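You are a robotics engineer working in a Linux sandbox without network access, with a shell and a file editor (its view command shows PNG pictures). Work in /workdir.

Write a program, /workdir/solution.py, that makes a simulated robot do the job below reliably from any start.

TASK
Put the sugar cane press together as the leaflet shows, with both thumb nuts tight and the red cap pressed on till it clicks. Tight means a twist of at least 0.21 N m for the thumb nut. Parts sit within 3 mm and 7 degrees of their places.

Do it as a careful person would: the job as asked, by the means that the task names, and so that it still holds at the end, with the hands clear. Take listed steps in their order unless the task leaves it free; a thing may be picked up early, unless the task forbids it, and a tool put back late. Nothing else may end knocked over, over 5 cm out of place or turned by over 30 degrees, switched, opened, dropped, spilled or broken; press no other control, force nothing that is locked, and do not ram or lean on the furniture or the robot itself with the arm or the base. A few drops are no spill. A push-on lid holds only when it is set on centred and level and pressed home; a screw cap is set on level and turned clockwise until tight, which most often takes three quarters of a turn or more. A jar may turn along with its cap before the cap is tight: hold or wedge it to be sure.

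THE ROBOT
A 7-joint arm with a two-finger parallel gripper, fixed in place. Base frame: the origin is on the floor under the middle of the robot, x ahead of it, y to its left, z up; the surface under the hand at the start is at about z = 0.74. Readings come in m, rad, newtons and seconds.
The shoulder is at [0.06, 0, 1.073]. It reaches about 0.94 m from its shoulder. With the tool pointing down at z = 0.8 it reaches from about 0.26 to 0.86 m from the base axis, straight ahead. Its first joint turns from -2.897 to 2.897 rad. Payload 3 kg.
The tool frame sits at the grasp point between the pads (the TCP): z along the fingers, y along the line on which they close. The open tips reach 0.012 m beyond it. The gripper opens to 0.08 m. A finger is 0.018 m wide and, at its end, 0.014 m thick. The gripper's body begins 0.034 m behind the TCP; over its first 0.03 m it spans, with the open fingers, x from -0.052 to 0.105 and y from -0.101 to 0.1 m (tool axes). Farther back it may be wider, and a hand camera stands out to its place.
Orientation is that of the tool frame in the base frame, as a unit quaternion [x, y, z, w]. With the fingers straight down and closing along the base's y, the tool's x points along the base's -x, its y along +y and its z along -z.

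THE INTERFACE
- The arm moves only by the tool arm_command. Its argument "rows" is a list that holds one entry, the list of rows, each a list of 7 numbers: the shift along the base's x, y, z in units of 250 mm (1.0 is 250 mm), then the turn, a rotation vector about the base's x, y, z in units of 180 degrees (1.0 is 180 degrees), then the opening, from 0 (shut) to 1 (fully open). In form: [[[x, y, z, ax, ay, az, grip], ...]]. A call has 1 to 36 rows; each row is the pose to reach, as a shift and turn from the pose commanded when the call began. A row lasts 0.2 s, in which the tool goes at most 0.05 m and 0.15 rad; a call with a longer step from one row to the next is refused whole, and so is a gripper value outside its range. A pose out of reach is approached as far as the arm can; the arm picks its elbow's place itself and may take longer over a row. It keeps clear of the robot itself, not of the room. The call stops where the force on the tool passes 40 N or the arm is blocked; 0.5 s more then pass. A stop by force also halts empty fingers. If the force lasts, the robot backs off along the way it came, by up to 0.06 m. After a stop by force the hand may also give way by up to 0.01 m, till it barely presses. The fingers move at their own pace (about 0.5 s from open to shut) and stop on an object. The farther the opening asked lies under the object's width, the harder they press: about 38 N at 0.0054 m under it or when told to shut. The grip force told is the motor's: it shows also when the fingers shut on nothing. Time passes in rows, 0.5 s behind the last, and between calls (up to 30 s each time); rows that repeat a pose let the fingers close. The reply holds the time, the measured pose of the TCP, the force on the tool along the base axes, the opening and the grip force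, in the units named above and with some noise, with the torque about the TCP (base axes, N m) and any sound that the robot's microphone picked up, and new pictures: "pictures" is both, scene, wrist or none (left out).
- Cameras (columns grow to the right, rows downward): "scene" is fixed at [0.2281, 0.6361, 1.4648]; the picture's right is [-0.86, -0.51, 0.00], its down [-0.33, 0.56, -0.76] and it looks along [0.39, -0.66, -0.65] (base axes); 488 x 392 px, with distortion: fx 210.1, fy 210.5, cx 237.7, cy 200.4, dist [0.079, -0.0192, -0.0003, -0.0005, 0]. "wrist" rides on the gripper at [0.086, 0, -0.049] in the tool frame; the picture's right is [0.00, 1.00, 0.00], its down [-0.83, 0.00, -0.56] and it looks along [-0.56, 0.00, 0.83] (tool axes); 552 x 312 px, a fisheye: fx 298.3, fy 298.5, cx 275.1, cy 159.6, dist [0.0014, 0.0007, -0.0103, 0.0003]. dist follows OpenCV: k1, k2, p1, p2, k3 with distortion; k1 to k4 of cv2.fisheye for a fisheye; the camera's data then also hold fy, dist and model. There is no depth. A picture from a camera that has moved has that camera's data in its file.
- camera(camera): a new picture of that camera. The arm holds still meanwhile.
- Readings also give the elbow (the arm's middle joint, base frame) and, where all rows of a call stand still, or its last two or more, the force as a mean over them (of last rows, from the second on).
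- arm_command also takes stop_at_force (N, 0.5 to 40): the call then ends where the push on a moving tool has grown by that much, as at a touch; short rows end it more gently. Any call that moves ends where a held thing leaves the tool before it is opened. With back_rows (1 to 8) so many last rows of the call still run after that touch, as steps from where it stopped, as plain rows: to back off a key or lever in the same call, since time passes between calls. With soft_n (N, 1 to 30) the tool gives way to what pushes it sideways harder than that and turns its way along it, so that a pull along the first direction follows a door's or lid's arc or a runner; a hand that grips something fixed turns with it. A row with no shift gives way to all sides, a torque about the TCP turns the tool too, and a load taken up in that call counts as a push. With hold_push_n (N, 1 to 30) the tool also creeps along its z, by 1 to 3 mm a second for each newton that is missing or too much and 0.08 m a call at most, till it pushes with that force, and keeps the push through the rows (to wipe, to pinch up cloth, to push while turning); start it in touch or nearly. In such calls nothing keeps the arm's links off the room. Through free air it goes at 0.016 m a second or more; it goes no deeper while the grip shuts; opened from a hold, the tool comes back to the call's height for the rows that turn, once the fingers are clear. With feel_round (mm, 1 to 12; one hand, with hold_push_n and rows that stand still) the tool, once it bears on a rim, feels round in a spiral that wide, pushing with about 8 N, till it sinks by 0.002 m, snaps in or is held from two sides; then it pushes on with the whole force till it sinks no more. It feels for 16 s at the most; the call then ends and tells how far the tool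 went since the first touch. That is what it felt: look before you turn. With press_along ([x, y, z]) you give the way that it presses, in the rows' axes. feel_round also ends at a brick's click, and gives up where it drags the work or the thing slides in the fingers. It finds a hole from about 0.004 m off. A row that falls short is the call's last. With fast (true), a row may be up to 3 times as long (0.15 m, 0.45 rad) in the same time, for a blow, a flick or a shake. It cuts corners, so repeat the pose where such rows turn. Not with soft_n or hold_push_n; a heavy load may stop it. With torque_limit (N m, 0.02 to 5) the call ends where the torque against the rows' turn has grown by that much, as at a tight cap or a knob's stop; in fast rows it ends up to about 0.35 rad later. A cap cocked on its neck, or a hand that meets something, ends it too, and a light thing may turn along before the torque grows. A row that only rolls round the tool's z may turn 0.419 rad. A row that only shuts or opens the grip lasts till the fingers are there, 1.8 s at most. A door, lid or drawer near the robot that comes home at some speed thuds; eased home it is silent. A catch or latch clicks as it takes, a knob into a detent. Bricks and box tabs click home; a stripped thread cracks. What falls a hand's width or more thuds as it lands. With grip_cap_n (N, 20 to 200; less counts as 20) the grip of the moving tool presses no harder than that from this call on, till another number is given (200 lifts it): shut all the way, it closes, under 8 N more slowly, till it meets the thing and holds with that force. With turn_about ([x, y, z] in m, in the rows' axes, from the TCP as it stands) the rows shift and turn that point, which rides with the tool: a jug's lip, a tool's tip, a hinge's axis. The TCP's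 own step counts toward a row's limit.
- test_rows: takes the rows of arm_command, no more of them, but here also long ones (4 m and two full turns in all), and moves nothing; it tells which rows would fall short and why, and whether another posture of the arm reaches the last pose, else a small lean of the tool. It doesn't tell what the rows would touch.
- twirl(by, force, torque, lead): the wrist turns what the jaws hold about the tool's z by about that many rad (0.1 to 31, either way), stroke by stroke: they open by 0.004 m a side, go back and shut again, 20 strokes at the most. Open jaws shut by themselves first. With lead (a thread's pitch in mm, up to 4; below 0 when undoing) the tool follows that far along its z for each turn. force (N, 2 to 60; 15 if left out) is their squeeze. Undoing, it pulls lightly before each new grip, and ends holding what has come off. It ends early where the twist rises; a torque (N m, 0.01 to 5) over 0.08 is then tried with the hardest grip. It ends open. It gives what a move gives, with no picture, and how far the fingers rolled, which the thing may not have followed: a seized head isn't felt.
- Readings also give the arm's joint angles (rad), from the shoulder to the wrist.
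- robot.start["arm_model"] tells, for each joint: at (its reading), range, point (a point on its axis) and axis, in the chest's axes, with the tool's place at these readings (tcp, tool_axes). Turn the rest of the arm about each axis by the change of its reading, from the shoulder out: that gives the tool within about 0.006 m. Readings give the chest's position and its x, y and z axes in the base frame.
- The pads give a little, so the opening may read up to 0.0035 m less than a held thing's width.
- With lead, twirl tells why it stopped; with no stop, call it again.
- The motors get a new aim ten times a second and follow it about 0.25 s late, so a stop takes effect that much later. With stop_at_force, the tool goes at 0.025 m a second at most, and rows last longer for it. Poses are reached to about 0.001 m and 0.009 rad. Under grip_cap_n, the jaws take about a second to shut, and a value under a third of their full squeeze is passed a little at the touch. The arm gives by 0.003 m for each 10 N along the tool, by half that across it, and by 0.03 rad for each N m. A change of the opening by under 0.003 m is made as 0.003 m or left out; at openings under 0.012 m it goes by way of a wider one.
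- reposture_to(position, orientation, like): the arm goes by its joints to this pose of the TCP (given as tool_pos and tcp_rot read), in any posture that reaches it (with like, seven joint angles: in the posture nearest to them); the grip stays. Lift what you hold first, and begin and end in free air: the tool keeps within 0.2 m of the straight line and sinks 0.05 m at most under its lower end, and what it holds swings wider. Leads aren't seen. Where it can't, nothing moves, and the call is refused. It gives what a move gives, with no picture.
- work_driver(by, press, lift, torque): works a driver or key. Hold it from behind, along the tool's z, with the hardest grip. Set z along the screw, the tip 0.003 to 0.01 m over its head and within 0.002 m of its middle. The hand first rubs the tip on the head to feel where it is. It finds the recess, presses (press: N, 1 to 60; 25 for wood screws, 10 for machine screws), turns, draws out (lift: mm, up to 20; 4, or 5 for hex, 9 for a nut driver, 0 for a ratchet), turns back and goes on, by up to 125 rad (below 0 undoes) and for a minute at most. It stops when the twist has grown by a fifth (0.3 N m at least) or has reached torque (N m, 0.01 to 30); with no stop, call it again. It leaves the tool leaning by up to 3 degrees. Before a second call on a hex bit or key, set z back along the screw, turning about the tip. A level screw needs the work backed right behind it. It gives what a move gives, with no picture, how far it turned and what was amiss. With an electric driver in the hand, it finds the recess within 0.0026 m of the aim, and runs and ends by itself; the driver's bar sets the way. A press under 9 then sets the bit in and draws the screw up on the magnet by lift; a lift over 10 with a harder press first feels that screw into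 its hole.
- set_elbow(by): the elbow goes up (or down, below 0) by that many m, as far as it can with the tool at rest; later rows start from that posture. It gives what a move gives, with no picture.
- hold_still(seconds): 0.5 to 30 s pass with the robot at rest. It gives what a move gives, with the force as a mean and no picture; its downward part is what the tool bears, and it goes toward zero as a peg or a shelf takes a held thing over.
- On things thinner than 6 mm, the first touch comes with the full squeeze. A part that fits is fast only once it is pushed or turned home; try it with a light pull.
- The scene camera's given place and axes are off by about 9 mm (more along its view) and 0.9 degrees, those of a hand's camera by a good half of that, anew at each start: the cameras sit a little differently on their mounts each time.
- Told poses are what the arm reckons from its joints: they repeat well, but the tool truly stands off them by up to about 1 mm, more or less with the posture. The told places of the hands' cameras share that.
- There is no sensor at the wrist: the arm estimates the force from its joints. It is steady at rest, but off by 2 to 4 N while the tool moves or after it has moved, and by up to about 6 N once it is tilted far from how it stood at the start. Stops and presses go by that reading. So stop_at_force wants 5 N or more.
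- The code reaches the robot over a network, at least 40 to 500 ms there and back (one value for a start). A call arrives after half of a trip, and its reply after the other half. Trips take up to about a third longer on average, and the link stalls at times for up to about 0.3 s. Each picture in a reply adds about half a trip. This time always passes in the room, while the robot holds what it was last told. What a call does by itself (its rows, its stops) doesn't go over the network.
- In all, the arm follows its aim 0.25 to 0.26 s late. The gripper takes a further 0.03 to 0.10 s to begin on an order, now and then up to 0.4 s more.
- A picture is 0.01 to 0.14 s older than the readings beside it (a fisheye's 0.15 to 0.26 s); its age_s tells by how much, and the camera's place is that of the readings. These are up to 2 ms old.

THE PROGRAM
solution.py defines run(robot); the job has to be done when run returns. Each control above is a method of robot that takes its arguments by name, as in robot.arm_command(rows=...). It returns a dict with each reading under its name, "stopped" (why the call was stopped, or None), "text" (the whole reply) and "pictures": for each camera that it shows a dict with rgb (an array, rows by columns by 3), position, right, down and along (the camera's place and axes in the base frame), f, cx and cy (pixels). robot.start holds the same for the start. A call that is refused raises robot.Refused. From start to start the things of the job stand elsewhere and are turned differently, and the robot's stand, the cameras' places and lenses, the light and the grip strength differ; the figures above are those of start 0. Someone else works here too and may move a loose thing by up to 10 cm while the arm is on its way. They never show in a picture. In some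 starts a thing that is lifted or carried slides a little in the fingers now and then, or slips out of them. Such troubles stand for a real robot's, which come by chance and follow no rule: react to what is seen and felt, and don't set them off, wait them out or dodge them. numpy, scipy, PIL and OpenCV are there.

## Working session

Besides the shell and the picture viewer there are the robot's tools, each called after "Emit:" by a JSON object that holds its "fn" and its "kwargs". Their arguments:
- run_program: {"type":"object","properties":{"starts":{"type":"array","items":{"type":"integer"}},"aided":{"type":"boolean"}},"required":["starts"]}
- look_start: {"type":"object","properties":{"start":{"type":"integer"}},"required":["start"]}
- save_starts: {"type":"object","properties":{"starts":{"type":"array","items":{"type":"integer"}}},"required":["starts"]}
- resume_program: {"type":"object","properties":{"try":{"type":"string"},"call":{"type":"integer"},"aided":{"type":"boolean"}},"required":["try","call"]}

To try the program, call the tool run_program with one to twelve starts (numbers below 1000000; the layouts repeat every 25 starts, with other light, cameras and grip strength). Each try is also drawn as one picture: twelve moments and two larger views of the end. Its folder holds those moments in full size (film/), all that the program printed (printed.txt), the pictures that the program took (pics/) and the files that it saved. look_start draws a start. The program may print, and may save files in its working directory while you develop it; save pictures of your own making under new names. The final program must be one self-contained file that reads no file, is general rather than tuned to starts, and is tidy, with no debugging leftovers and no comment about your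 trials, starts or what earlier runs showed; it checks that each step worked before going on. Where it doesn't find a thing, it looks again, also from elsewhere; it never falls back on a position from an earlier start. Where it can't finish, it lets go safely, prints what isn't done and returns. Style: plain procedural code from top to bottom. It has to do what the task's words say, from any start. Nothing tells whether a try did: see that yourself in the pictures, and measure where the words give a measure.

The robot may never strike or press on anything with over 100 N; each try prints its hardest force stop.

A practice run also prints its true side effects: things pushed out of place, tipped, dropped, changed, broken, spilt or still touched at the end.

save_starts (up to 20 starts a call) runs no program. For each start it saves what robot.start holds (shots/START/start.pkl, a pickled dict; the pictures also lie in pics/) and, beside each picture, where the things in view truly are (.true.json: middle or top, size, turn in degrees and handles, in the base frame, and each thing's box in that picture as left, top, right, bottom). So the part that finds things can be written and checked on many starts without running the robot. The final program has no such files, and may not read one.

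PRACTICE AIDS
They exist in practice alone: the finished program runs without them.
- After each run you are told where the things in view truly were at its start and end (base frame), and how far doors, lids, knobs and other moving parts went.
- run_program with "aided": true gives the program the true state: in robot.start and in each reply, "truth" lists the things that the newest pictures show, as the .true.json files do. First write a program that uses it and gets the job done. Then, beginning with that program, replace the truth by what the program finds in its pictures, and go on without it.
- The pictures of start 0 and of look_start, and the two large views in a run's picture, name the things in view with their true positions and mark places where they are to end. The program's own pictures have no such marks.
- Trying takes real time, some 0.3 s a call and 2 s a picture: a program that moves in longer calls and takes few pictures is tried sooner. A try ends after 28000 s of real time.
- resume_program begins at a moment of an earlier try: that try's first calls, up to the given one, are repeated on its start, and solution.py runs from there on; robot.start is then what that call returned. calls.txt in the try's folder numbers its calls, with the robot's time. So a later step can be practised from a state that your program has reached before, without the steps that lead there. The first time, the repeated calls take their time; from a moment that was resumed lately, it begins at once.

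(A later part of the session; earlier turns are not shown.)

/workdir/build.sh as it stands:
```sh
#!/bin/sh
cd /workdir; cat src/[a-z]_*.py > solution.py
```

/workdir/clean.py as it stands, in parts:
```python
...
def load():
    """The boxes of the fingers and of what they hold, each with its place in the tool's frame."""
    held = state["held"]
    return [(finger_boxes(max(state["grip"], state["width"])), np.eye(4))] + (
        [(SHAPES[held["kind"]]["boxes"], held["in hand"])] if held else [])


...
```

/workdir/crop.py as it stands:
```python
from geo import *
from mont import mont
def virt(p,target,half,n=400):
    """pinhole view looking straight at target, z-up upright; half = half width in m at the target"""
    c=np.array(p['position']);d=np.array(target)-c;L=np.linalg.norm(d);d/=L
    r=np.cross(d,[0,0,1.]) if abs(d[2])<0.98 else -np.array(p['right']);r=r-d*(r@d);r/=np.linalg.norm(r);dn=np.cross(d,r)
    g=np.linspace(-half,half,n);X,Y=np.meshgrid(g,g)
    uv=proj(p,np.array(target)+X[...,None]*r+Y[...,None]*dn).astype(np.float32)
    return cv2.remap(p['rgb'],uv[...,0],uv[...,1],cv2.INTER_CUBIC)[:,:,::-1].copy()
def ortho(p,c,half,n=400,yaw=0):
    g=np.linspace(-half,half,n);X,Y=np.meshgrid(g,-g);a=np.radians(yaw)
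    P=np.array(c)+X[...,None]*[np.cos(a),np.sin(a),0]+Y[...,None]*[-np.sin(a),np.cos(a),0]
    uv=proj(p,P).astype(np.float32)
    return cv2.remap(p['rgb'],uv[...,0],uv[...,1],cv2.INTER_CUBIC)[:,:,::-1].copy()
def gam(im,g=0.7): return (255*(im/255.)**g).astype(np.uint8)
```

```bash
cd /workdir && cp final_044.py solution.py && uptime && grep -E "twirl|twist|Setback" runs/045_start150/printed.txt | cut -c1-360; ps aux --sort=-%cpu | head -5 | cut -c1-150
```

```text
 01:44:16 up 16:30,  0 users,  load average: 0.04, 0.03, 0.05
  twirl 9.006 F 0.0 t: 496.0 | tool_pos: [0.643, 0.0783, 0.8738] | tcp_rot: [0.713, 0.701, 0.009, -0.004] | contact_force: [0.7, 0.4, 0.0] | mean force: [0.67, 0.4, 0.05] | torque: [-0.15, -0.04, 0.13] | gripper_width: 0.0447 | grasp_force: 0.0 | joint angles: [0.464, 0.419, -0.335, 2.082, 0.244, 0.667, 1.552] | elbow: [0.2508, 0.065, 1.33] | chest position:
  twirl 9.006 F 0.1 t: 535.0 | tool_pos: [0.643, 0.0785, 0.8746] | tcp_rot: [0.551, 0.835, -0.004, -0.003] | contact_force: [0.9, -0.1, 0.2] | mean force: [0.85, 0.06, -0.01] | torque: [-0.2, 0.01, 0.15] | gripper_width: 0.0445 | grasp_force: 0.1 | joint angles: [0.518, 0.433, -0.389, 2.065, 0.244, 0.698, 1.136] | elbow: [0.251, 0.0729, 1.328] | chest positi
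  twirl 9.006 F 0.2 t: 573.3 | tool_pos: [0.6427, 0.0787, 0.8745] | tcp_rot: [0.362, 0.932, -0.006, 0.0] | contact_force: [0.8, -0.4, 0.4] | mean force: [0.83, -0.29, 0.43] | torque: [-0.12, 0.07, 0.15] | gripper_width: 0.0445 | grasp_force: 0.2 | joint angles: [0.405, 0.414, -0.272, 2.075, 0.157, 0.679, 0.773] | elbow: [0.2521, 0.0581, 1.331] | chest positi
  twirl 9.006 F 0.1 t: 612.5 | tool_pos: [0.6429, 0.0785, 0.8742] | tcp_rot: [0.159, 0.987, -0.005, -0.002] | contact_force: [1.5, -0.9, 1.3] | mean force: [1.5, -0.91, 1.52] | torque: [-0.13, 0.32, 0.13] | gripper_width: 0.0445 | grasp_force: 0.1 | joint angles: [0.237, 0.401, -0.103, 2.075, 0.052, 0.674, 0.421] | elbow: [0.2551, 0.0391, 1.3322] | chest pos
  * stop 637 the twist at the wrist rose to the torque asked for [643.   78.6 134.2]
  twirl 1.99 F 0.0 t: 637.0 | tool_pos: [0.643, 0.0786, 0.8742] | tcp_rot: [-0.333, 0.943, -0.001, -0.001] | contact_force: [1.2, -0.4, 0.5] | mean force: [1.09, -0.3, 0.55] | torque: [0.07, 0.26, -0.11] | gripper_width: 0.0445 | grasp_force: 0.0 | joint angles: [0.22, 0.398, -0.087, 2.079, 0.051, 0.668, -0.578] | elbow: [0.255, 0.036, 1.3319] | chest positi
  twirl 1.204 F 0.1 t: 648.5 | tool_pos: [0.6428, 0.0784, 0.8738] | tcp_rot: [0.26, 0.966, 0.002, 0.0] | contact_force: [-0.3, 0.0, 0.9] | mean force: [0.25, 0.08, 0.73] | torque: [-0.03, -0.12, 0.0] | gripper_width: 0.0442 | grasp_force: 0.1 | joint angles: [0.305, 0.403, -0.175, 2.08, 0.117, 0.665, 0.578] | elbow: [0.2539, 0.0461, 1.332] | chest position: 
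  * stop 663 the twist at the wrist rose to the torque asked for [643.   78.2 134.1]
  twirl 0.314 F 0.0 t: 663.0 | tool_pos: [0.643, 0.0782, 0.8741] | tcp_rot: [0.427, 0.904, -0.001, 0.002] | contact_force: [1.1, -0.6, -0.2] | mean force: [0.94, -0.42, -0.19] | torque: [0.02, -0.08, 0.15] | gripper_width: 0.0455 | grasp_force: 0.0 | joint angles: [0.368, 0.408, -0.236, 2.08, 0.143, 0.665, 0.92] | elbow: [0.2529, 0.0531, 1.331] | chest posit
Setback: the nut does not show clearly where it was
  twirl 9.006 F 0.1 t: 761.0 | tool_pos: [0.6559, -0.0811, 0.8746] | tcp_rot: [0.275, 0.961, -0.003, -0.003] | contact_force: [0.8, -0.4, 0.4] | mean force: [0.86, -0.44, 0.39] | torque: [-0.01, -0.04, 0.12] | gripper_width: 0.0455 | grasp_force: 0.1 | joint angles: [0.14, 0.449, -0.283, 2.018, 0.182, 0.707, 0.302] | elbow: [0.2692, 0.006, 1.3239] | chest po
  twirl 9.006 F 0.1 t: 801.9 | tool_pos: [0.6557, -0.0811, 0.8751] | tcp_rot: [0.069, 0.998, 0.001, 0.002] | contact_force: [0.8, -0.8, 1.6] | mean force: [0.8, -0.89, 1.47] | torque: [0.02, -0.01, 0.06] | gripper_width: 0.0455 | grasp_force: 0.1 | joint angles: [-0.009, 0.429, -0.129, 2.03, 0.087, 0.684, -0.056] | elbow: [0.266, -0.0122, 1.326] | chest posi
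  twirl 9.006 F 0.1 t: 844.3 | tool_pos: [0.6553, -0.0814, 0.875] | tcp_rot: [-0.137, 0.991, 0.004, -0.001] | contact_force: [1.4, -0.9, -0.7] | mean force: [1.39, -1.08, -0.48] | torque: [-0.04, 0.13, 0.14] | gripper_width: 0.0452 | grasp_force: 0.1 | joint angles: [-0.126, 0.428, -0.012, 2.026, 0.021, 0.691, -0.428] | elbow: [0.264, -0.027, 1.3259] | chest
  twirl 9.006 F 0.1 t: 876.2 | tool_pos: [0.6554, -0.0814, 0.8732] | tcp_rot: [0.941, 0.339, -0.001, -0.003] | contact_force: [0.4, -0.1, -0.2] | mean force: [0.27, -0.24, -0.28] | torque: [-0.06, -0.13, 0.17] | gripper_width: 0.0452 | grasp_force: 0.1 | joint angles: [0.393, 0.501, -0.546, 2.012, 0.389, 0.735, 2.056] | elbow: [0.2739, 0.0419, 1.316] | chest
  * stop 901 the twist at the wrist rose to the torque asked for [655.4 -81.  135.1]
  twirl 1.937 F 0.1 t: 901.4 | tool_pos: [0.6554, -0.081, 0.8751] | tcp_rot: [0.286, 0.958, 0.0, 0.0] | contact_force: [0.6, -0.2, -0.6] | mean force: [0.46, -0.14, -0.38] | torque: [0.06, 0.19, 0.11] | gripper_width: 0.0455 | grasp_force: 0.1 | joint angles: [0.096, 0.436, -0.236, 2.028, 0.155, 0.693, 0.34] | elbow: [0.2671, -0.0001, 1.3251] | chest positio
  twirl 1.204 F 0.0 t: 912.6 | tool_pos: [0.6557, -0.081, 0.874] | tcp_rot: [0.778, 0.629, 0.001, 0.001] | contact_force: [1.5, -0.1, 0.6] | mean force: [1.54, -0.27, 0.4] | torque: [-0.17, -0.01, 0.22] | gripper_width: 0.044 | grasp_force: 0.0 | joint angles: [0.25, 0.463, -0.396, 2.023, 0.269, 0.703, 1.468] | elbow: [0.2709, 0.021, 1.3219] | chest position
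  * stop 935 the twist at the wrist rose to the torque asked for [655.7 -81.3 133.9]
  twirl 0.367 F 0.0 t: 935.1 | tool_pos: [0.6557, -0.0813, 0.8739] | tcp_rot: [0.549, 0.836, 0.0, -0.002] | contact_force: [-0.3, 0.2, -0.1] | mean force: [-0.2, -0.01, -0.24] | torque: [0.01, -0.2, 0.16] | gripper_width: 0.0455 | grasp_force: 0.0 | joint angles: [0.14, 0.449, -0.283, 2.021, 0.19, 0.7, 0.899] | elbow: [0.269, 0.006, 1.3239] | chest position:
USER       PID %CPU %MEM    VSZ   RSS TTY      STAT START   TIME COMMAND
root      2746  0.5  0.0      0     0 ?        I    Dec27   4:58 [kdamond.0]
root         1  0.4  0.3  67876 15072 ?        S<Ll Dec27   4:26 /process_api --firecracker-init --addr 0.0.0.0:2024 --max-ws-buffer-size 32768 --bloc
root     10527  0.0  0.0      0     0 ?        I    Dec27   0:01 [kworker/1:1-cgroup_pidlist_destroy]
```

```bash
cd /workdir && ./build.sh && cmp solution.py final_044.py && echo same
```

```text
same
```

Emit:
{"fn": "run_program", "kwargs": {"starts": [162,163,164,165,166,167,168,169,170,171,172,174]}}

```text
start 162: the program ran to its end; ended at 1101 s after 444 calls; force stops 0; side effects: none; picture: runs/046_start162/film.png
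truly, at the start (base frame, m): cane press base middle [0.634, 0.012, 0.807], turned -84.0 degrees; brass bush middle [0.479, 0.206, 0.75], turned 117.0 degrees; short roller middle [0.771, 0.158, 0.798], turned -169.0 degrees; spacer sleeve middle [0.586, 0.208, 0.776], turned -57.0 degrees; gear wheel middle [0.5, -0.156, 0.752], turned -87.0 degrees; brass bush middle [0.854, 0.374, 0.75], turned -154.0 degrees; drive roller middle [0.79, 0.054, 0.811], turned -112.0 degrees; spacer sleeve middle [0.759, 0.48, 0.776], turned 26.0 degrees; gear wheel middle [0.712, -0.417, 0.752], turned -90.0 degrees; top plate middle [0.563, -0.291, 0.746], turned 167.0 degrees; crank middle [0.748, -0.156, 0.771], turned 172.0 degrees; thumb nut middle [0.771, -0.015, 0.747], turned -83.0 degrees; thumb nut middle [0.756, -0.253, 0.747], turned -73.0 degrees; spindle cap middle [0.58, -0.162, 0.748], turned 84.0 degrees
truly, at the end (base frame, m): cane press base middle [0.634, 0.013, 0.807], turned -84.0 degrees; short roller middle [0.645, 0.037, 0.82], turned 6.0 degrees; spacer sleeve middle [0.639, 0.094, 0.806], turned -61.0 degrees; gear wheel middle [0.645, 0.037, 0.868], turned 6.0 degrees; drive roller middle [0.65, -0.01, 0.833], turned -69.0 degrees; spacer sleeve middle [0.656, -0.065, 0.806], turned -58.0 degrees; gear wheel middle [0.649, -0.01, 0.868], turned 21.0 degrees; top plate middle [0.647, 0.014, 0.848], turned -84.0 degrees; crank middle [0.61, -0.025, 0.91], turned -159.0 degrees; thumb nut middle [0.639, 0.094, 0.861], turned 150.0 degrees; thumb nut middle [0.656, -0.065, 0.861], turned 130.0 degrees; spindle cap middle [0.649, -0.01, 0.903], turned 61.0 degrees; cane press leaflet middle [0.94, 0.119, 0.873], turned -90.0 degrees; roller holder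 middle [0.75, 0.295, 0.753], turned -90.0 degrees
The press is together.

start 163: the program ran to its end; ended at 1139 s after 391 calls; force stops 0; side effects: none; picture: runs/046_start163/film.png
truly, at the start (base frame, m): cane press base middle [0.499, 0.133, 0.807], turned -4.0 degrees; brass bush middle [0.677, 0.084, 0.75], turned -148.0 degrees; short roller middle [0.664, 0.291, 0.798], turned -132.0 degrees; spacer sleeve middle [0.687, 0.484, 0.776], turned 45.0 degrees; gear wheel middle [0.761, -0.301, 0.752], turned 35.0 degrees; brass bush middle [0.557, 0.345, 0.75], turned 12.0 degrees; drive roller middle [0.752, 0.203, 0.811], turned -97.0 degrees; spacer sleeve middle [0.451, 0.31, 0.776], turned 65.0 degrees; gear wheel middle [0.691, -0.179, 0.752], turned -86.0 degrees; top plate middle [0.585, -0.139, 0.746], turned -90.0 degrees; crank middle [0.731, -0.008, 0.771], turned 161.0 degrees; thumb nut middle [0.486, -0.036, 0.747], turned -126.0 degrees; thumb nut middle [0.724, -0.082, 0.747], turned -68.0 degrees; spindle cap middle [0.642, -0.067, 0.748], turned 130.0 degrees
truly, at the end (base frame, m): cane press base middle [0.499, 0.133, 0.807], turned -4.0 degrees; short roller middle [0.476, 0.149, 0.82], turned -94.0 degrees; spacer sleeve middle [0.58, 0.141, 0.806], turned -19.0 degrees; gear wheel middle [0.525, 0.145, 0.868], turned 10.0 degrees; drive roller middle [0.525, 0.146, 0.833], turned -170.0 degrees; spacer sleeve middle [0.421, 0.153, 0.806], turned 161.0 degrees; gear wheel middle [0.477, 0.149, 0.868], turned -4.0 degrees; top plate middle [0.5, 0.147, 0.848], turned -5.0 degrees; crank middle [0.533, 0.104, 0.91], turned -79.0 degrees; thumb nut middle [0.421, 0.153, 0.861], turned 167.0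 degrees; thumb nut middle [0.58, 0.141, 0.861], turned -165.0 degrees; spindle cap middle [0.525, 0.146, 0.903], turned 126.0 degrees; roller holder middle [0.75, 0.345, 0.753], turned -90.0 degrees
The press is together.

start 164: the program ran to its end; ended at 1129 s after 432 calls; force stops 0; side effects: none; picture: runs/046_start164/film.png
truly, at the start (base frame, m): cane press base middle [0.617, 0.041, 0.807], turned -86.0 degrees; brass bush middle [0.843, 0.403, 0.75], turned -25.0 degrees; short roller middle [0.782, 0.073, 0.798], turned -175.0 degrees; spacer sleeve middle [0.561, 0.319, 0.776], turned -100.0 degrees; gear wheel middle [0.468, 0.102, 0.752], turned -113.0 degrees; brass bush middle [0.648, 0.425, 0.75], turned -142.0 degrees; drive roller middle [0.57, 0.431, 0.811], turned -52.0 degrees; spacer sleeve middle [0.715, 0.529, 0.776], turned -167.0 degrees; gear wheel middle [0.774, -0.173, 0.752], turned -102.0 degrees; top plate middle [0.611, -0.283, 0.746], turned -11.0 degrees; crank middle [0.857, -0.296, 0.771], turned 17.0 degrees; thumb nut middle [0.469, -0.295, 0.747], turned 53.0 degrees; thumb nut middle [0.736, -0.081, 0.747], turned -159.0 degrees; spindle cap middle [0.767, -0.245, 0.748], turned -67.0 degrees
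truly, at the end (base frame, m): cane press base middle [0.615, 0.041, 0.807], turned -86.0 degrees; short roller middle [0.628, 0.066, 0.82], turned -86.0 degrees; spacer sleeve middle [0.623, 0.122, 0.806], turned -116.0 degrees; gear wheel middle [0.628, 0.067, 0.868], turned 4.0 degrees; drive roller middle [0.632, 0.019, 0.833], turned 19.0 degrees; spacer sleeve middle [0.635, -0.038, 0.806], turned 97.0 degrees; gear wheel middle [0.632, 0.019, 0.868], turned -71.0 degrees; top plate middle [0.63, 0.043, 0.848], turned 94.0 degrees; crank middle [0.591, 0.005, 0.909], turned -161.0 degrees; thumb nut middle [0.624, 0.122, 0.861], turned 85.0 degrees; thumb nut middle [0.635, -0.037, 0.861], turned -7.0 degrees; spindle cap middle [0.632, 0.019, 0.903], turned -43.0 degrees; cane press leaflet middle [0.939, 0.057, 0.873], turned -88.0 degrees; roller holder middle [0.75, 0.295, 0.753], turned -90.0 degrees
The press is together.

start 165: the program ran to its end; ended at 1227 s after 413 calls; force stops 1, the hardest at 40 N; side effects: none; picture: runs/046_start165/film.png
truly, at the start (base frame, m): cane press base middle [0.636, 0.05, 0.807], turned -90.0 degrees; brass bush middle [0.525, 0.253, 0.75], turned 151.0 degrees; short roller middle [0.714, 0.423, 0.798], turned 85.0 degrees; spacer sleeve middle [0.503, 0.064, 0.776], turned 159.0 degrees; gear wheel middle [0.772, 0.03, 0.752], turned -125.0 degrees; brass bush middle [0.513, 0.006, 0.75], turned -167.0 degrees; drive roller middle [0.572, 0.446, 0.811], turned -144.0 degrees; spacer sleeve middle [0.601, 0.257, 0.776], turned -174.0 degrees; gear wheel middle [0.616, -0.433, 0.752], turned -146.0 degrees; top plate middle [0.372, -0.059, 0.746], turned -138.0 degrees;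 crank middle [0.784, -0.173, 0.771], turned 17.0 degrees; thumb nut middle [0.743, -0.323, 0.747], turned 31.0 degrees; thumb nut middle [0.592, -0.121, 0.747], turned -114.0 degrees; spindle cap middle [0.771, -0.06, 0.748], turned -58.0 degrees
truly, at the end (base frame, m): cane press base middle [0.635, 0.05, 0.807], turned -90.0 degrees; short roller middle [0.65, 0.074, 0.82], turned 90.0 degrees; gear wheel middle [0.649, 0.026, 0.868], turned -165.0 degrees; drive roller middle [0.65, 0.026, 0.833], turned -166.0 degrees; spacer sleeve middle [0.65, -0.029, 0.806], turned 56.0 degrees; gear wheel middle [0.65, 0.074, 0.868], turned -91.0 degrees; top plate middle [0.649, 0.049, 0.848], turned -90.0 degrees; crank middle [0.609, 0.016, 0.91], turned -166.0 degrees; thumb nut middle [0.65, -0.03, 0.861], turned -94.0 degrees; thumb nut middle [0.649, 0.13, 0.861], turned -130.0 degrees; spindle cap middle [0.65, 0.026, 0.903], turned -99.0 degrees; cane press leaflet middle [0.939, 0.08, 0.873], turned -90.0 degrees; roller holder middle [0.75, 0.295, 0.753], turned -90.0 degrees
Setback: the plate is not where it was
Setback: a move fell short (None)
The press is together.

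start 166: the program ran to its end; ended at 1381 s after 445 calls; force stops 0; side effects: none; picture: runs/046_start166/film.png
truly, at the start (base frame, m): cane press base middle [0.656, 0.002, 0.807], turned -87.0 degrees; brass bush middle [0.573, 0.349, 0.75], turned 104.0 degrees; short roller middle [0.903, 0.288, 0.798], turned 1.0 degrees; spacer sleeve middle [0.803, 0.069, 0.776], turned -113.0 degrees; gear wheel middle [0.428, -0.011, 0.752], turned 91.0 degrees; brass bush middle [0.774, -0.009, 0.75], turned 44.0 degrees; drive roller middle [0.505, 0.109, 0.811], turned 94.0 degrees; spacer sleeve middle [0.506, 0.201, 0.776], turned -80.0 degrees; gear wheel middle [0.378, -0.253, 0.752], turned 104.0 degrees; top plate middle [0.597, -0.231, 0.746], turned 100.0 degrees; crank middle [0.479, -0.355, 0.771], turned -90.0 degrees; thumb nut middle [0.807, -0.238, 0.747], turned -161.0 degrees; thumb nut middle [0.747, -0.29, 0.747], turned -39.0 degrees; spindle cap middle [0.715, -0.155, 0.748], turned 95.0 degrees
truly, at the end (base frame, m): cane press base middle [0.655, 0.002, 0.807], turned -86.0 degrees; short roller middle [0.667, 0.027, 0.82], turned -177.0 degrees; spacer sleeve middle [0.674, -0.077, 0.806], turned -139.0 degrees; gear wheel middle [0.668, 0.027, 0.868], turned 94.0 degrees; drive roller middle [0.67, -0.021, 0.833], turned 108.0 degrees; spacer sleeve middle [0.664, 0.082, 0.806], turned -17.0 degrees; gear wheel middle [0.67, -0.021, 0.868], turned -161.0 degrees; top plate middle [0.669, 0.003, 0.848], turned 93.0 degrees; crank middle [0.629, -0.034, 0.909], turned -162.0 degrees; thumb nut middle [0.674, -0.077, 0.861], turned 111.0 degrees; thumb nut middle [0.664, 0.083, 0.861], turned -38.0 degrees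; spindle cap middle [0.67, -0.021, 0.903], turned 18.0 degrees; cane press leaflet middle [0.939, 0.03, 0.873], turned -90.0 degrees; roller holder middle [0.75, 0.245, 0.753], turned -90.0 degrees
Setback: a move fell short (stopped in row 6: the held thing left the tool; the commanded pose is now the measured one)
The press is together.

start 167: the program ran to its end; ended at 1276 s after 445 calls; force stops 0; side effects: none; picture: runs/046_start167/film.png
truly, at the start (base frame, m): cane press base middle [0.582, 0.167, 0.807], turned -15.0 degrees; brass bush middle [0.669, 0.412, 0.75], turned 88.0 degrees; short roller middle [0.747, 0.541, 0.798], turned 28.0 degrees; spacer sleeve middle [0.547, 0.358, 0.776], turned -178.0 degrees; gear wheel middle [0.474, -0.217, 0.752], turned 104.0 degrees; brass bush middle [0.774, 0.177, 0.75], turned -171.0 degrees; drive roller middle [0.437, 0.342, 0.811], turned 175.0 degrees; spacer sleeve middle [0.6, 0.441, 0.776], turned -126.0 degrees; gear wheel middle [0.877, -0.251, 0.752], turned 25.0 degrees; top plate middle [0.583, -0.071, 0.746], turned -62.0 degrees; crank middle [0.756, -0.025, 0.771], turned -59.0 degrees; thumb nut middle [0.729, -0.215, 0.747], turned 1.0 degrees; thumb nut middle [0.613, -0.256, 0.747], turned -70.0 degrees; spindle cap middle [0.675, -0.162, 0.748], turned 161.0 degrees
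truly, at the end (base frame, m): cane press base middle [0.581, 0.167, 0.807], turned -15.0 degrees; short roller middle [0.561, 0.186, 0.82], turned 166.0 degrees; spacer sleeve middle [0.508, 0.201, 0.806], turned -93.0 degrees; gear wheel middle [0.561, 0.186, 0.868], turned -105.0 degrees; drive roller middle [0.608, 0.175, 0.833], turned 90.0 degrees; spacer sleeve middle [0.662, 0.159, 0.806], turned 179.0 degrees; gear wheel middle [0.607, 0.174, 0.868], turned 0.0 degrees; top plate middle [0.585, 0.18, 0.848], turned -15.0 degrees; crank middle [0.608, 0.132, 0.91], turned -90.0 degrees; thumb nut middle [0.662, 0.159, 0.861], turned -2.0 degrees; thumb nut middle [0.508, 0.201, 0.861], turned -128.0 degrees; spindle cap middle [0.608, 0.174, 0.903], turned -104.0 degrees; cane press leaflet middle [0.931, 0.251, 0.873], turned -90.0 degrees; roller holder middle [0.75, 0.395, 0.753], turned -90.0 degrees
Setback: the bush is not where it was
Setback: a move fell short (stopped in row 4: the held thing left the tool; the commanded pose is now the measured one)
The press is together.

start 168: the program ran to its end; ended at 1513 s after 538 calls; force stops 0; side effects: none; picture: runs/046_start168/film.png
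truly, at the start (base frame, m): cane press base middle [0.706, 0.095, 0.807], turned 4.0 degrees; brass bush middle [0.641, 0.407, 0.75], turned -146.0 degrees; short roller middle [0.58, 0.283, 0.798], turned -109.0 degrees; spacer sleeve middle [0.646, 0.485, 0.776], turned -46.0 degrees; gear wheel middle [0.702, -0.038, 0.752], turned -107.0 degrees; brass bush middle [0.538, 0.045, 0.75], turned -148.0 degrees; drive roller middle [0.51, 0.406, 0.811], turned 43.0 degrees; spacer sleeve middle [0.607, 0.359, 0.776], turned 13.0 degrees; gear wheel middle [0.623, -0.228, 0.752], turned 26.0 degrees; top plate middle [0.452, -0.154, 0.746], turned 11.0 degrees; crank middle [0.74, -0.17, 0.771], turned -68.0 degrees; thumb nut middle [0.47, 0.085, 0.747], turned -37.0 degrees; thumb nut middle [0.743, -0.335, 0.747], turned -63.0 degrees; spindle cap middle [0.81, -0.14, 0.748], turned -91.0 degrees
truly, at the end (base frame, m): cane press base middle [0.705, 0.095, 0.807], turned 4.0 degrees; short roller middle [0.68, 0.106, 0.82], turned -176.0 degrees; spacer sleeve middle [0.784, 0.113, 0.806], turned -102.0 degrees; gear wheel middle [0.728, 0.11, 0.868], turned -161.0 degrees; drive roller middle [0.728, 0.11, 0.833], turned -71.0 degrees; spacer sleeve middle [0.624, 0.103, 0.806], turned -96.0 degrees; gear wheel middle [0.681, 0.106, 0.868], turned -177.0 degrees; top plate middle [0.704, 0.109, 0.848], turned -176.0 degrees; crank middle [0.742, 0.07, 0.91], turned -71.0 degrees; thumb nut middle [0.625, 0.103, 0.861], turned -95.0 degrees; thumb nut middle [0.784, 0.114, 0.861], turned -101.0 degrees; spindle cap middle [0.728, 0.11, 0.903], turned -123.0 degrees; cane press leaflet middle [0.939, 0.13, 0.873], turned -90.0 degrees; roller holder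 middle [0.75, 0.345, 0.753], turned -90.0 degrees
Setback: a move fell short (stopped in row 10: the held thing left the tool; the commanded pose is now the measured one)
Setback: the sleeve does not show clearly where it was
Setback: the nut does not show clearly where it was
Setback: the gear is not where it was
Setback: a move fell short (stopped in row 3: the held thing left the tool; the commanded pose is now the measured one)
Setback: a move fell short (stopped in row 12: the held thing left the tool; the commanded pose is now the measured one)
Setback: the cap does not show clearly where it was
The press is together.

start 169: the program ran to its end; ended at 1022 s after 405 calls; force stops 0; side effects: none; picture: runs/046_start169/film.png
truly, at the start (base frame, m): cane press base middle [0.522, 0.017, 0.807], turned 178.0 degrees; brass bush middle [0.529, 0.364, 0.75], turned -84.0 degrees; short roller middle [0.624, 0.219, 0.798], turned -84.0 degrees; spacer sleeve middle [0.573, 0.123, 0.776], turned 176.0 degrees; gear wheel middle [0.784, -0.15, 0.752], turned 4.0 degrees; brass bush middle [0.587, 0.282, 0.75], turned -28.0 degrees; drive roller middle [0.769, 0.374, 0.811], turned 35.0 degrees; spacer sleeve middle [0.675, 0.275, 0.776], turned 32.0 degrees; gear wheel middle [0.707, -0.026, 0.752], turned 51.0 degrees; top plate middle [0.648, -0.218, 0.746], turned -113.0 degrees; crank middle [0.764, 0.093, 0.771], turned 180.0 degrees; thumb nut middle [0.786, -0.295, 0.747], turned -136.0 degrees; thumb nut middle [0.875, -0.213, 0.747], turned 46.0 degrees; spindle cap middle [0.779, -0.242, 0.748], turned -19.0 degrees
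truly, at the end (base frame, m): cane press base middle [0.522, 0.017, 0.807], turned 178.0 degrees; short roller middle [0.546, 0.003, 0.82], turned -92.0 degrees; spacer sleeve middle [0.601, 0.0, 0.806], turned -86.0 degrees; gear wheel middle [0.784, -0.15, 0.752], turned 4.0 degrees; drive roller middle [0.497, 0.004, 0.833], turned 13.0 degrees; spacer sleeve middle [0.441, 0.006, 0.806], turned 150.0 degrees; gear wheel middle [0.707, -0.026, 0.752], turned 51.0 degrees; top plate middle [0.522, 0.003, 0.848], turned 178.0 degrees; crank middle [0.764, 0.093, 0.771], turned 180.0 degrees; thumb nut middle [0.601, 0.0, 0.861], turned 138.0 degrees; thumb nut middle [0.875, -0.213, 0.747], turned 46.0 degrees; spindle cap middle [0.779, -0.242, 0.748], turned -19.0 degrees; lime middle [0.97, -0.42, 0.763], turned -90.0 degrees; mug middle [0.94, -0.53, 0.787], turned -50.0 degrees
Setback: a move fell short (stopped in row 5: the held thing left the tool; the commanded pose is now the measured one)
Setback: a move fell short (stopped in row 10: the held thing left the tool; the commanded pose is now the measured one)
Setback: the nut is not where it was
Setback: there is no way to take the nut
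Setback: there is no way to take the nut
Setback: there is no way to take the nut
Setback: there is no way to take the nut
Setback: there is no way to take the nut
Setback: there is no way to take the nut
Setback: there is no way to take the nut
Not done: nut, gear, gear, crank, cap

start 170: the program ran to its end; ended at 1204 s after 393 calls; force stops 0; side effects: none; picture: runs/046_start170/film.png
truly, at the start (base frame, m): cane press base middle [0.634, 0.104, 0.807], turned -88.0 degrees; brass bush middle [0.465, -0.017, 0.75], turned 33.0 degrees; short roller middle [0.52, 0.475, 0.798], turned -150.0 degrees; spacer sleeve middle [0.498, 0.242, 0.776], turned -137.0 degrees; gear wheel middle [0.709, -0.213, 0.752], turned -178.0 degrees; brass bush middle [0.758, 0.159, 0.75], turned -70.0 degrees; drive roller middle [0.643, 0.525, 0.811], turned -110.0 degrees; spacer sleeve middle [0.656, 0.328, 0.776], turned 139.0 degrees; gear wheel middle [0.824, -0.278, 0.752], turned 50.0 degrees; top plate middle [0.433, -0.251, 0.746], turned -141.0 degrees; crank middle [0.778, -0.036, 0.771], turned -130.0 degrees; thumb nut middle [0.476, -0.111, 0.747], turned 73.0 degrees; thumb nut middle [0.58, -0.263, 0.747], turned -82.0 degrees; spindle cap middle [0.655, -0.064, 0.748], turned -38.0 degrees
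truly, at the end (base frame, m): cane press base middle [0.633, 0.104, 0.807], turned -88.0 degrees; short roller middle [0.647, 0.128, 0.82], turned -89.0 degrees; spacer sleeve middle [0.645, 0.184, 0.806], turned -146.0 degrees; gear wheel middle [0.646, 0.128, 0.868], turned -88.0 degrees; drive roller middle [0.647, 0.081, 0.833], turned -73.0 degrees; spacer sleeve middle [0.649, 0.024, 0.806], turned 152.0 degrees; gear wheel middle [0.647, 0.081, 0.868], turned -163.0 degrees; top plate middle [0.647, 0.105, 0.848], turned -89.0 degrees; crank middle [0.606, 0.068, 0.909], turned -163.0 degrees; thumb nut middle [0.645, 0.184, 0.861], turned 80.0 degrees; thumb nut middle [0.649, 0.024, 0.861], turned -76.0 degrees; spindle cap middle [0.647, 0.081, 0.903], turned -67.0 degrees; cane press leaflet middle [0.941, 0.159, 0.873], turned -90.0 degrees; roller holder middle [0.75, 0.345, 0.753], turned -90.0 degrees
The press is together.

start 171: the program ran to its end; ended at 1041 s after 377 calls; force stops 0; side effects: none; picture: runs/046_start171/film.png
truly, at the start (base frame, m): cane press base middle [0.638, 0.098, 0.807], turned -94.0 degrees; brass bush middle [0.71, -0.052, 0.75], turned 148.0 degrees; short roller middle [0.827, 0.466, 0.798], turned 108.0 degrees; spacer sleeve middle [0.727, 0.239, 0.776], turned 12.0 degrees; gear wheel middle [0.817, -0.244, 0.752], turned 161.0 degrees; brass bush middle [0.58, 0.378, 0.75], turned -35.0 degrees; drive roller middle [0.678, 0.57, 0.811], turned -141.0 degrees; spacer sleeve middle [0.483, 0.345, 0.776], turned -20.0 degrees; gear wheel middle [0.794, 0.074, 0.752], turned -94.0 degrees; top plate middle [0.448, 0.044, 0.746], turned -76.0 degrees; crank middle [0.732,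 -0.143, 0.771], turned 174.0 degrees; thumb nut middle [0.542, -0.058, 0.747], turned 17.0 degrees; thumb nut middle [0.807, -0.072, 0.747], turned 151.0 degrees; spindle cap middle [0.627, -0.224, 0.748], turned 86.0 degrees
truly, at the end (base frame, m): cane press base middle [0.637, 0.098, 0.807], turned -94.0 degrees; short roller middle [0.653, 0.12, 0.82], turned -94.0 degrees; spacer sleeve middle [0.645, 0.017, 0.806], turned 58.0 degrees; gear wheel middle [0.649, 0.072, 0.868], turned -169.0 degrees; drive roller middle [0.649, 0.073, 0.833], turned -79.0 degrees; spacer sleeve middle [0.657, 0.176, 0.806], turned -45.0 degrees; gear wheel middle [0.653, 0.12, 0.868], turned -5.0 degrees; top plate middle [0.651, 0.097, 0.848], turned -94.0 degrees; crank middle [0.607, 0.064, 0.91], turned -170.0 degrees; thumb nut middle [0.657, 0.177, 0.861], turned 38.0 degrees; thumb nut middle [0.645, 0.017, 0.861], turned 170.0 degrees; spindle cap middle [0.649, 0.073, 0.903], turned 122.0 degrees; cane press leaflet middle [0.939, 0.13, 0.873], turned -90.0 degrees; roller holder middle [0.75, 0.345, 0.753], turned -90.0 degrees
The press is together.

start 172: the program ran to its end; ended at 1155 s after 400 calls; force stops 0; side effects: none; picture: runs/046_start172/film.png
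truly, at the start (base frame, m): cane press base middle [0.727, 0.033, 0.807], turned 106.0 degrees; brass bush middle [0.638, 0.268, 0.75], turned -77.0 degrees; short roller middle [0.562, 0.169, 0.798], turned -74.0 degrees; spacer sleeve middle [0.759, 0.372, 0.776], turned -30.0 degrees; gear wheel middle [0.565, -0.055, 0.752], turned 178.0 degrees; brass bush middle [0.577, 0.05, 0.75], turned -117.0 degrees; drive roller middle [0.652, 0.34, 0.811], turned 89.0 degrees; spacer sleeve middle [0.416, 0.109, 0.776], turned -32.0 degrees; gear wheel middle [0.755, -0.168, 0.752], turned -57.0 degrees; top plate middle [0.55, -0.44, 0.746], turned 85.0 degrees; crank middle [0.507, -0.186, 0.771], turned -155.0 degrees; thumb nut middle [0.718, -0.454, 0.747], turned 83.0 degrees; thumb nut middle [0.851, -0.354, 0.747], turned 87.0 degrees; spindle cap middle [0.619, -0.355, 0.748], turned -41.0 degrees
truly, at the end (base frame, m): cane press base middle [0.727, 0.033, 0.807], turned 106.0 degrees; short roller middle [0.72, 0.006, 0.82], turned 16.0 degrees; spacer sleeve middle [0.692, 0.106, 0.806], turned -30.0 degrees; gear wheel middle [0.72, 0.006, 0.868], turned 105.0 degrees; drive roller middle [0.707, 0.051, 0.833], turned 122.0 degrees; spacer sleeve middle [0.735, -0.048, 0.806], turned -137.0 degrees; gear wheel middle [0.707, 0.051, 0.868], turned -58.0 degrees; top plate middle [0.714, 0.028, 0.848], turned -74.0 degrees; crank middle [0.743, 0.074, 0.91], turned 32.0 degrees; thumb nut middle [0.735, -0.048, 0.861], turned -172.0 degrees; thumb nut middle [0.691, 0.106, 0.861], turned -27.0 degrees; spindle cap middle [0.707, 0.051, 0.903], turned 18.0 degrees; cane press leaflet middle [0.939, 0.03, 0.873], turned -90.0 degrees; roller holder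 middle [0.75, 0.245, 0.753], turned -90.0 degrees
The press is together.

start 174: the program ran to its end; ended at 1202 s after 475 calls; force stops 0; side effects: none; picture: runs/046_start174/film.png
truly, at the start (base frame, m): cane press base middle [0.672, 0.001, 0.807], turned -33.0 degrees; brass bush middle [0.578, 0.174, 0.75], turned -126.0 degrees; short roller middle [0.45, 0.244, 0.798], turned 138.0 degrees; spacer sleeve middle [0.493, 0.171, 0.776], turned 38.0 degrees; gear wheel middle [0.477, -0.226, 0.752], turned 49.0 degrees; brass bush middle [0.452, 0.377, 0.75], turned 101.0 degrees; drive roller middle [0.642, 0.204, 0.761], turned 99.0 degrees; spacer sleeve middle [0.437, 0.041, 0.776], turned 45.0 degrees; gear wheel middle [0.666, -0.332, 0.752], turned -49.0 degrees; top plate middle [0.575, -0.255, 0.746], turned -90.0 degrees; crank middle [0.739, -0.213, 0.771], turned 68.0 degrees; thumb nut middle [0.761, -0.363, 0.747], turned 144.0 degrees; thumb nut middle [0.69, -0.456, 0.747], turned 164.0 degrees; spindle cap middle [0.871, -0.248, 0.748], turned -63.0 degrees
truly, at the end (base frame, m): cane press base middle [0.672, 0.001, 0.807], turned -33.0 degrees; short roller middle [0.659, 0.026, 0.82], turned 57.0 degrees; spacer sleeve middle [0.746, -0.031, 0.806], turned -46.0 degrees; gear wheel middle [0.659, 0.026, 0.868], turned 147.0 degrees; drive roller middle [0.699, -0.001, 0.833], turned 73.0 degrees; spacer sleeve middle [0.612, 0.056, 0.806], turned 105.0 degrees; gear wheel middle [0.699, -0.001, 0.868], turned -108.0 degrees; top plate middle [0.679, 0.013, 0.848], turned 147.0 degrees; crank middle [0.687, -0.041, 0.91], turned -107.0 degrees; thumb nut middle [0.746, -0.031, 0.861], turned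 95.0 degrees; thumb nut middle [0.612, 0.056, 0.861], turned 66.0 degrees; spindle cap middle [0.699, -0.001, 0.903], turned 33.0 degrees; cane press leaflet middle [0.942, 0.049, 0.873], turned -91.0 degrees; roller holder middle [0.762, 0.239, 0.753], turned -80.0 degrees
Setback: a move fell short (stopped in row 11: the held thing left the tool; the commanded pose is now the measured one)
The press is together.
```

View /workdir/runs/046_start169/film.png

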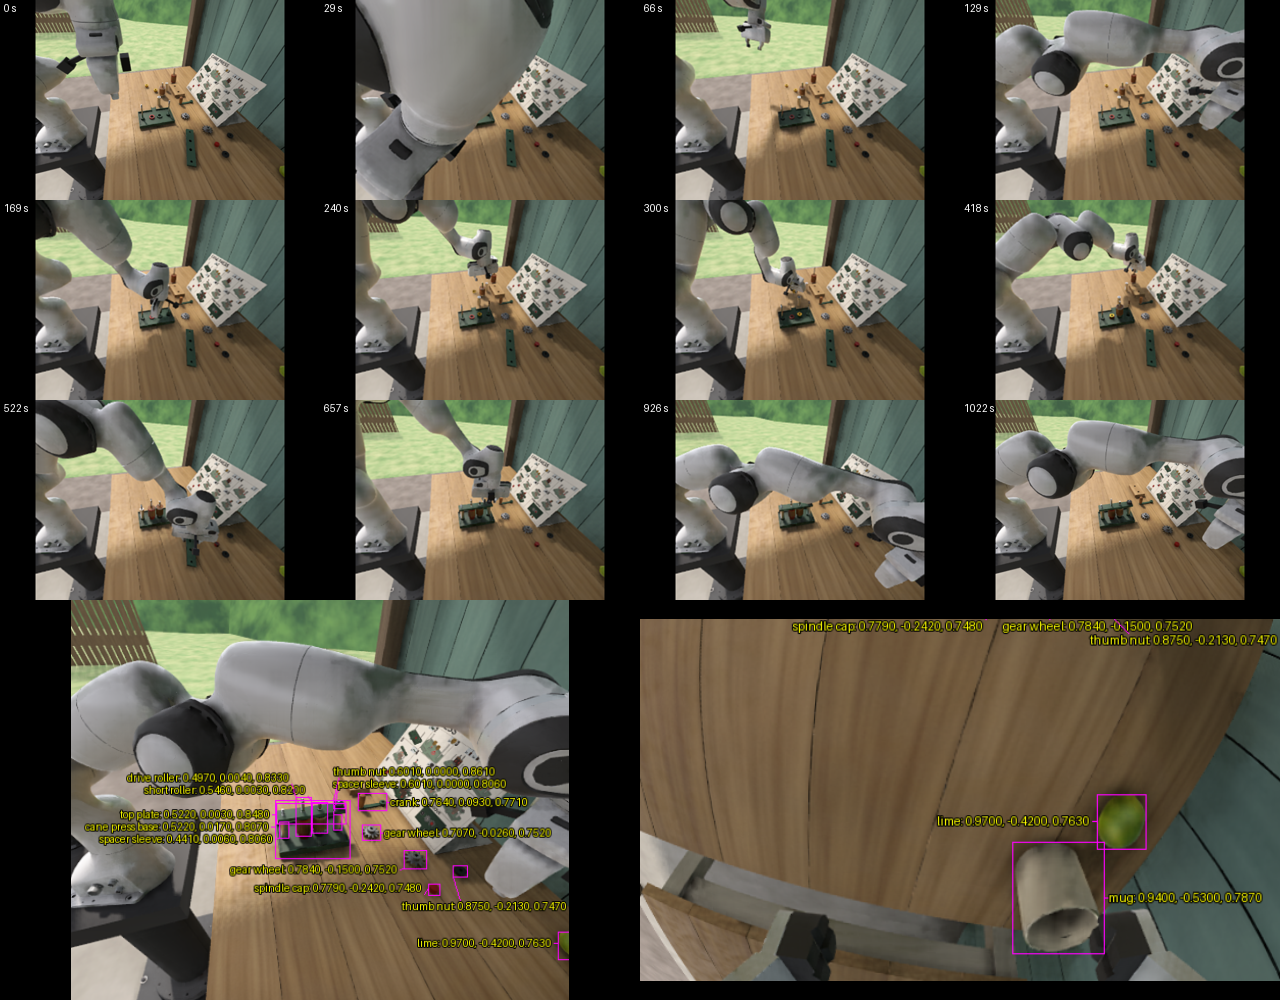

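```bash
cd /workdir; ls runs/046_start169/pics | grep png | tr '\n' ' ' | cut -c1-2500; echo; grep -n twirl runs/046_start169/calls.txt | tr '\n' ';'; echo; cat mont.py off.py lv.py; cat runs/046_start169/pics/080_wrist.json; awk '{d=$2-p; p=$2; if (d>6 && $4!="twirl") printf "%s %s (%.0f) %s; ", $1,$2,d,$4}' runs/046_start169/calls.txt
```

```text
000_scene.png 000_wrist.png 002_wrist.png 006_wrist.png 009_wrist.png 011_wrist.png 014_wrist.png 017_wrist.png 019_wrist.png 022_wrist.png 024_wrist.png 027_wrist.png 029_wrist.png 032_wrist.png 034_wrist.png 037_wrist.png 039_wrist.png 042_wrist.png 044_wrist.png 047_wrist.png 049_wrist.png 052_wrist.png 056_wrist.png 059_wrist.png 061_wrist.png 064_wrist.png 066_wrist.png 069_wrist.png 073_wrist.png 075_wrist.png 083_wrist.png 086_wrist.png 092_wrist.png 095_wrist.png 098_wrist.png 104_wrist.png 110_wrist.png 112_wrist.png 115_wrist.png 118_wrist.png 120_wrist.png 122_wrist.png 125_wrist.png 131_wrist.png 137_wrist.png 139_wrist.png 142_wrist.png 145_wrist.png 147_wrist.png 150_wrist.png 156_wrist.png 160_wrist.png 167_wrist.png 169_wrist.png 178_wrist.png 181_wrist.png 187_wrist.png 189_wrist.png 192_wrist.png 196_wrist.png 204_wrist.png 208_wrist.png 215_wrist.png 217_wrist.png 219_wrist.png 228_wrist.png 231_wrist.png 237_wrist.png 240_wrist.png 242_wrist.png 247_wrist.png 249_wrist.png 256_wrist.png 258_wrist.png 260_wrist.png 265_wrist.png 269_wrist.png 276_wrist.png 278_wrist.png 280_wrist.png 287_wrist.png 289_wrist.png 291_wrist.png 293_wrist.png 301_wrist.png 303_wrist.png 305_wrist.png 312_wrist.png 314_wrist.png 352_wrist.png 354_wrist.png 356_wrist.png 358_wrist.png 363_wrist.png 365_wrist.png 367_wrist.png 369_wrist.png 371_wrist.png 373_wrist.png 376_wrist.png 378_wrist.png 382_wrist.png 384_wrist.png 386_wrist.png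 388_wrist.png 390_wrist.png 394_wrist.png 396_wrist.png 398_wrist.png 400_wrist.png 402_wrist.png 407_wrist.png 409_wrist.png 411_wrist.png 413_wrist.png 415_wrist.png 419_wrist.png 421_wrist.png 423_wrist.png 425_wrist.png 427_wrist.png 431_wrist.png 433_wrist.png 436_wrist.png 438_wrist.png 440_wrist.png 444_wrist.png 446_wrist.png 448_wrist.png 450_wrist.png 452_wrist.png 

283:283 617.2 s twirl;286:286 656.7 s twirl;289:289 695.0 s twirl;293:293 736.0 s twirl;296:296 761.6 s twirl;299:299 787.0 s twirl;303:303 802.8 s twirl;
import sys,cv2,numpy as np
def mont(fs,cols,scale=1,out='/workdir/pics/m.png',label=True):
    ims=[]
    for f in fs:
        im=cv2.imread(f) if isinstance(f,str) else f
        im=cv2.resize(im,None,fx=scale,fy=scale,interpolation=cv2.INTER_CUBIC)
        if label and isinstance(f,str): cv2.putText(im,f.split('/')[-1][:-4],(3,14),0,0.5,(0,255,255),1)
        ims.append(im)
    h=max(i.shape[0] for i in ims);w=max(i.shape[1] for i in ims)
    ims=[cv2.copyMakeBorder(i,0,h-i.shape[0],0,w-i.shape[1],0) for i in ims]
    while len(ims)%cols: ims.append(np.zeros_like(ims[0]))
    cv2.imwrite(out,np.vstack([np.hstack(ims[i:i+cols]) for i in range(0,len(ims),cols)]))
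if __name__=='__main__':
    mont(sys.argv[3:],int(sys.argv[1]),float(sys.argv[2]))
import sys,time,pickle,json,glob
import clean as s
from clean import *
from mont import mont
from crop import gam
np.set_printoptions(suppress=True,precision=2,linewidth=160)
CAMT=np.eye(4);CAMT[:3]=np.array([[0,1,0],[-0.8269,0,-0.5623],[-0.5623,0,0.8269],[0.086,0,-0.049]]).T
CAMT[:3,:3]=Rotation.from_matrix(CAMT[:3,:3]).as_matrix()
state.update(camera=CAMT,mount=np.zeros(6),shoulder=np.array([.06,0,1.073]),held=None,things=[],tried=[],blocked=[],grip=.08,width=.08)
def mkview(p,width=0.08): return view_from(p,camera_told(p)@inverse(CAMT),width)
NAME={'cane press base':'base','brass bush':'bush','spacer sleeve':'sleeve','gear wheel':'gear','top plate':'plate','thumb nut':'nut','spindle cap':'cap','roller holder':'holder','cane press leaflet':'leaflet'}
def tpose(t):
    k=NAME.get(t['name'],t['name']);y=t['yaw']*DEG;P=pose_of(*t['centre'][:2],TABLE,y)
    if k=='base': P=P@pose_of(y=.014)
    if k=='crank': P=P@pose_of(-.041)
    if t['tilt']: k='lying '+k
    return k,P
def truth(s): return json.load(open(f'/workdir/shots/{s%25}/pics/000_scene.true.json'))['things']
def logs(run):
    L=pickle.load(open(f'runs/{run}/logs.pkl','rb'));F=sorted(glob.glob(f'runs/{run}/pics/*wrist.png'))
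    for l in L:
        for w in l['views']:
            if 'pic' in w: w['file']=F[w['pic']]
    return L
def enter(l):
    state.update(mount=l['mount'],camera=l['camera'],wood=l['wood'],things=[dict(t) for t in l['things']],tool=l['tool'],held=None)
    state['base']=[t for t in state['things'] if t['kind']=='base'][0]
def vw(w):
    w=dict(w)
    if 'file' in w: w['rgb']=cv2.GaussianBlur(cv2.imread(w['file'])[:,:,::-1].astype(np.float32),(0,0),.7)
    w['rgb']=w['rgb'].astype(np.float32);w['fingers']=[(FINGER,w['tool']@pose_of(yaw=t)@pose_of(y=w['width']/2)) for t in(0,np.pi)]
    return w if 'back' in w else mounted(w,state['mount'])
def draw(v,items,scale=3,half=None,others=(),at=None):
    im=cv2.resize(gam(np.clip(v['rgb'],0,255).astype(np.uint8))[:,:,::-1],None,fx=scale,fy=scale,interpolation=cv2.INTER_CUBIC);allp=[]
    for form,pose in items:
        e=edges_seen(form,pose,v['camera'][:3,3],[*v['fingers'],*others]);u=project(v,carry(pose,e[:,:3]));allp.append(u)
        for q in u: cv2.circle(im,tuple(np.round((q+.5)*scale-.5).astype(int)),0,(0,255,255),1)
    if half:
        u=np.vstack(allp) if at is None else project(v,at)[None];c=(u.min(0)+u.max(0))/2*scale if len(u) else np.array([0.,0]);im=cv2.getRectSubPix(im,(2*half,2*half),tuple(map(float,c)))
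    return im
# usage: lv.py rundir cols scale half n1 n2r n3.k ...   (half=0: whole picture; r: no overlay)
from off import *
if __name__=='__main__':
    L=logs(sys.argv[1]);ims=[];half=int(sys.argv[4])
    for n in sys.argv[5:]:
        raw=n.endswith('r');n=n.rstrip('r');k=-1
        if '.' in n: n,k=n.split('.');k=int(k)
        l=[x for x in L if x['n']==int(n)][0];state['mount']=l['mount'];v=vw(l['views'][k]);sc=float(sys.argv[3])
        items=[(SHAPES[l['kind']],l['pose'])] if l['kind'] in SHAPES else []
        im=draw(v,[] if raw else items,sc,half,at=middle_of(l))
        cv2.putText(im,f"{l['n']} {l['tag']}",(3,14),0,.5,(255,255,255));ims.append(im)
    mont(ims,int(sys.argv[2]),1)
42 108.7 (35) arm_command; 49 128.9 (9) arm_command; 55 148.9 (12) arm_command; 94 223.1 (8) arm_command; 100 239.7 (7) arm_command; 117 279.0 (8) arm_command; 122 290.8 (6) arm_command; 162 363.8 (7) arm_command; 322 856.4 (16) arm_command; 328 879.5 (15) arm_command; 388 992.9 (14) arm_command; cat: runs/046_start169/pics/080_wrist.json: No such file or directory
```

```bash
cd /workdir && P=runs/046_start169/pics; python3 mont.py 3 0.8 $(for n in 352 354 356 358 363 365 367 369 371 373 376 378 382 384 386; do echo $P/${n}_wrist.png; done); for n in 352 354 356 358 363 365 367 369 371 373 376 378 382 384 386; do python3 -c "
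import json;d=json.load(open('$P/${n}_wrist.json'));print($n,d['position'],d['along'])"; done; sed -n 304,345p runs/046_start169/calls.txt | cut -d' ' -f1,2 | tr '\n' ';'
```

```text
352 [0.5236, 0.0398, 1.0694] [0.4994, -0.2606, -0.8263]
354 [0.7526, -0.1907, 0.9373] [0.5434, -0.138, -0.8281]
356 [0.7961, -0.141, 0.9376] [0.2436, -0.5062, -0.8273]
358 [0.7669, -0.2561, 0.8324] [0.6835, 0.3265, -0.6529]
363 [0.7876, -0.1041, 1.0419] [0.2968, -0.4824, -0.8241]
365 [0.7439, -0.1794, 1.0424] [0.542, -0.1304, -0.8302]
367 [0.7476, -0.2666, 1.042] [0.4796, 0.2945, -0.8266]
369 [0.7616, -0.2176, 1.0424] [0.2239, -0.5151, -0.8273]
371 [0.7079, -0.2818, 1.0418] [0.521, -0.2135, -0.8265]
373 [0.7016, -0.3651, 1.042] [0.517, 0.219, -0.8276]
376 [0.6757, -0.3694, 0.9335] [0.4957, -0.27, -0.8254]
378 [0.7294, -0.3308, 0.9339] [0.1124, -0.5479, -0.829]
382 [0.7143, -0.3005, 1.0416] [0.1564, -0.543, -0.8251]
384 [0.6426, -0.356, 1.0424] [0.4909, -0.2729, -0.8274]
386 [0.6328, -0.4473, 1.042] [0.5385, 0.155, -0.8283]
304 804.1;305 805.7;306 807.0;307 808.2;308 812.1;309 813.2;310 816.2;311 817.3;312 822.1;313 823.3;314 825.1;315 828.3;316 831.7;317 832.8;318 835.2;319 836.4;320 838.8;321 839.9;322 856.4;323 857.6;324 859.8;325 860.9;326 863.2;327 864.3;328 879.5;329 880.6;330 883.1;331 884.3;332 885.9;333 888.0;334 889.1;335 890.2;336 892.4;337 893.6;338 895.8;339 897.0;340 899.6;341 900.8;342 903.4;343 904.5;344 906.1;345 908.2;
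```

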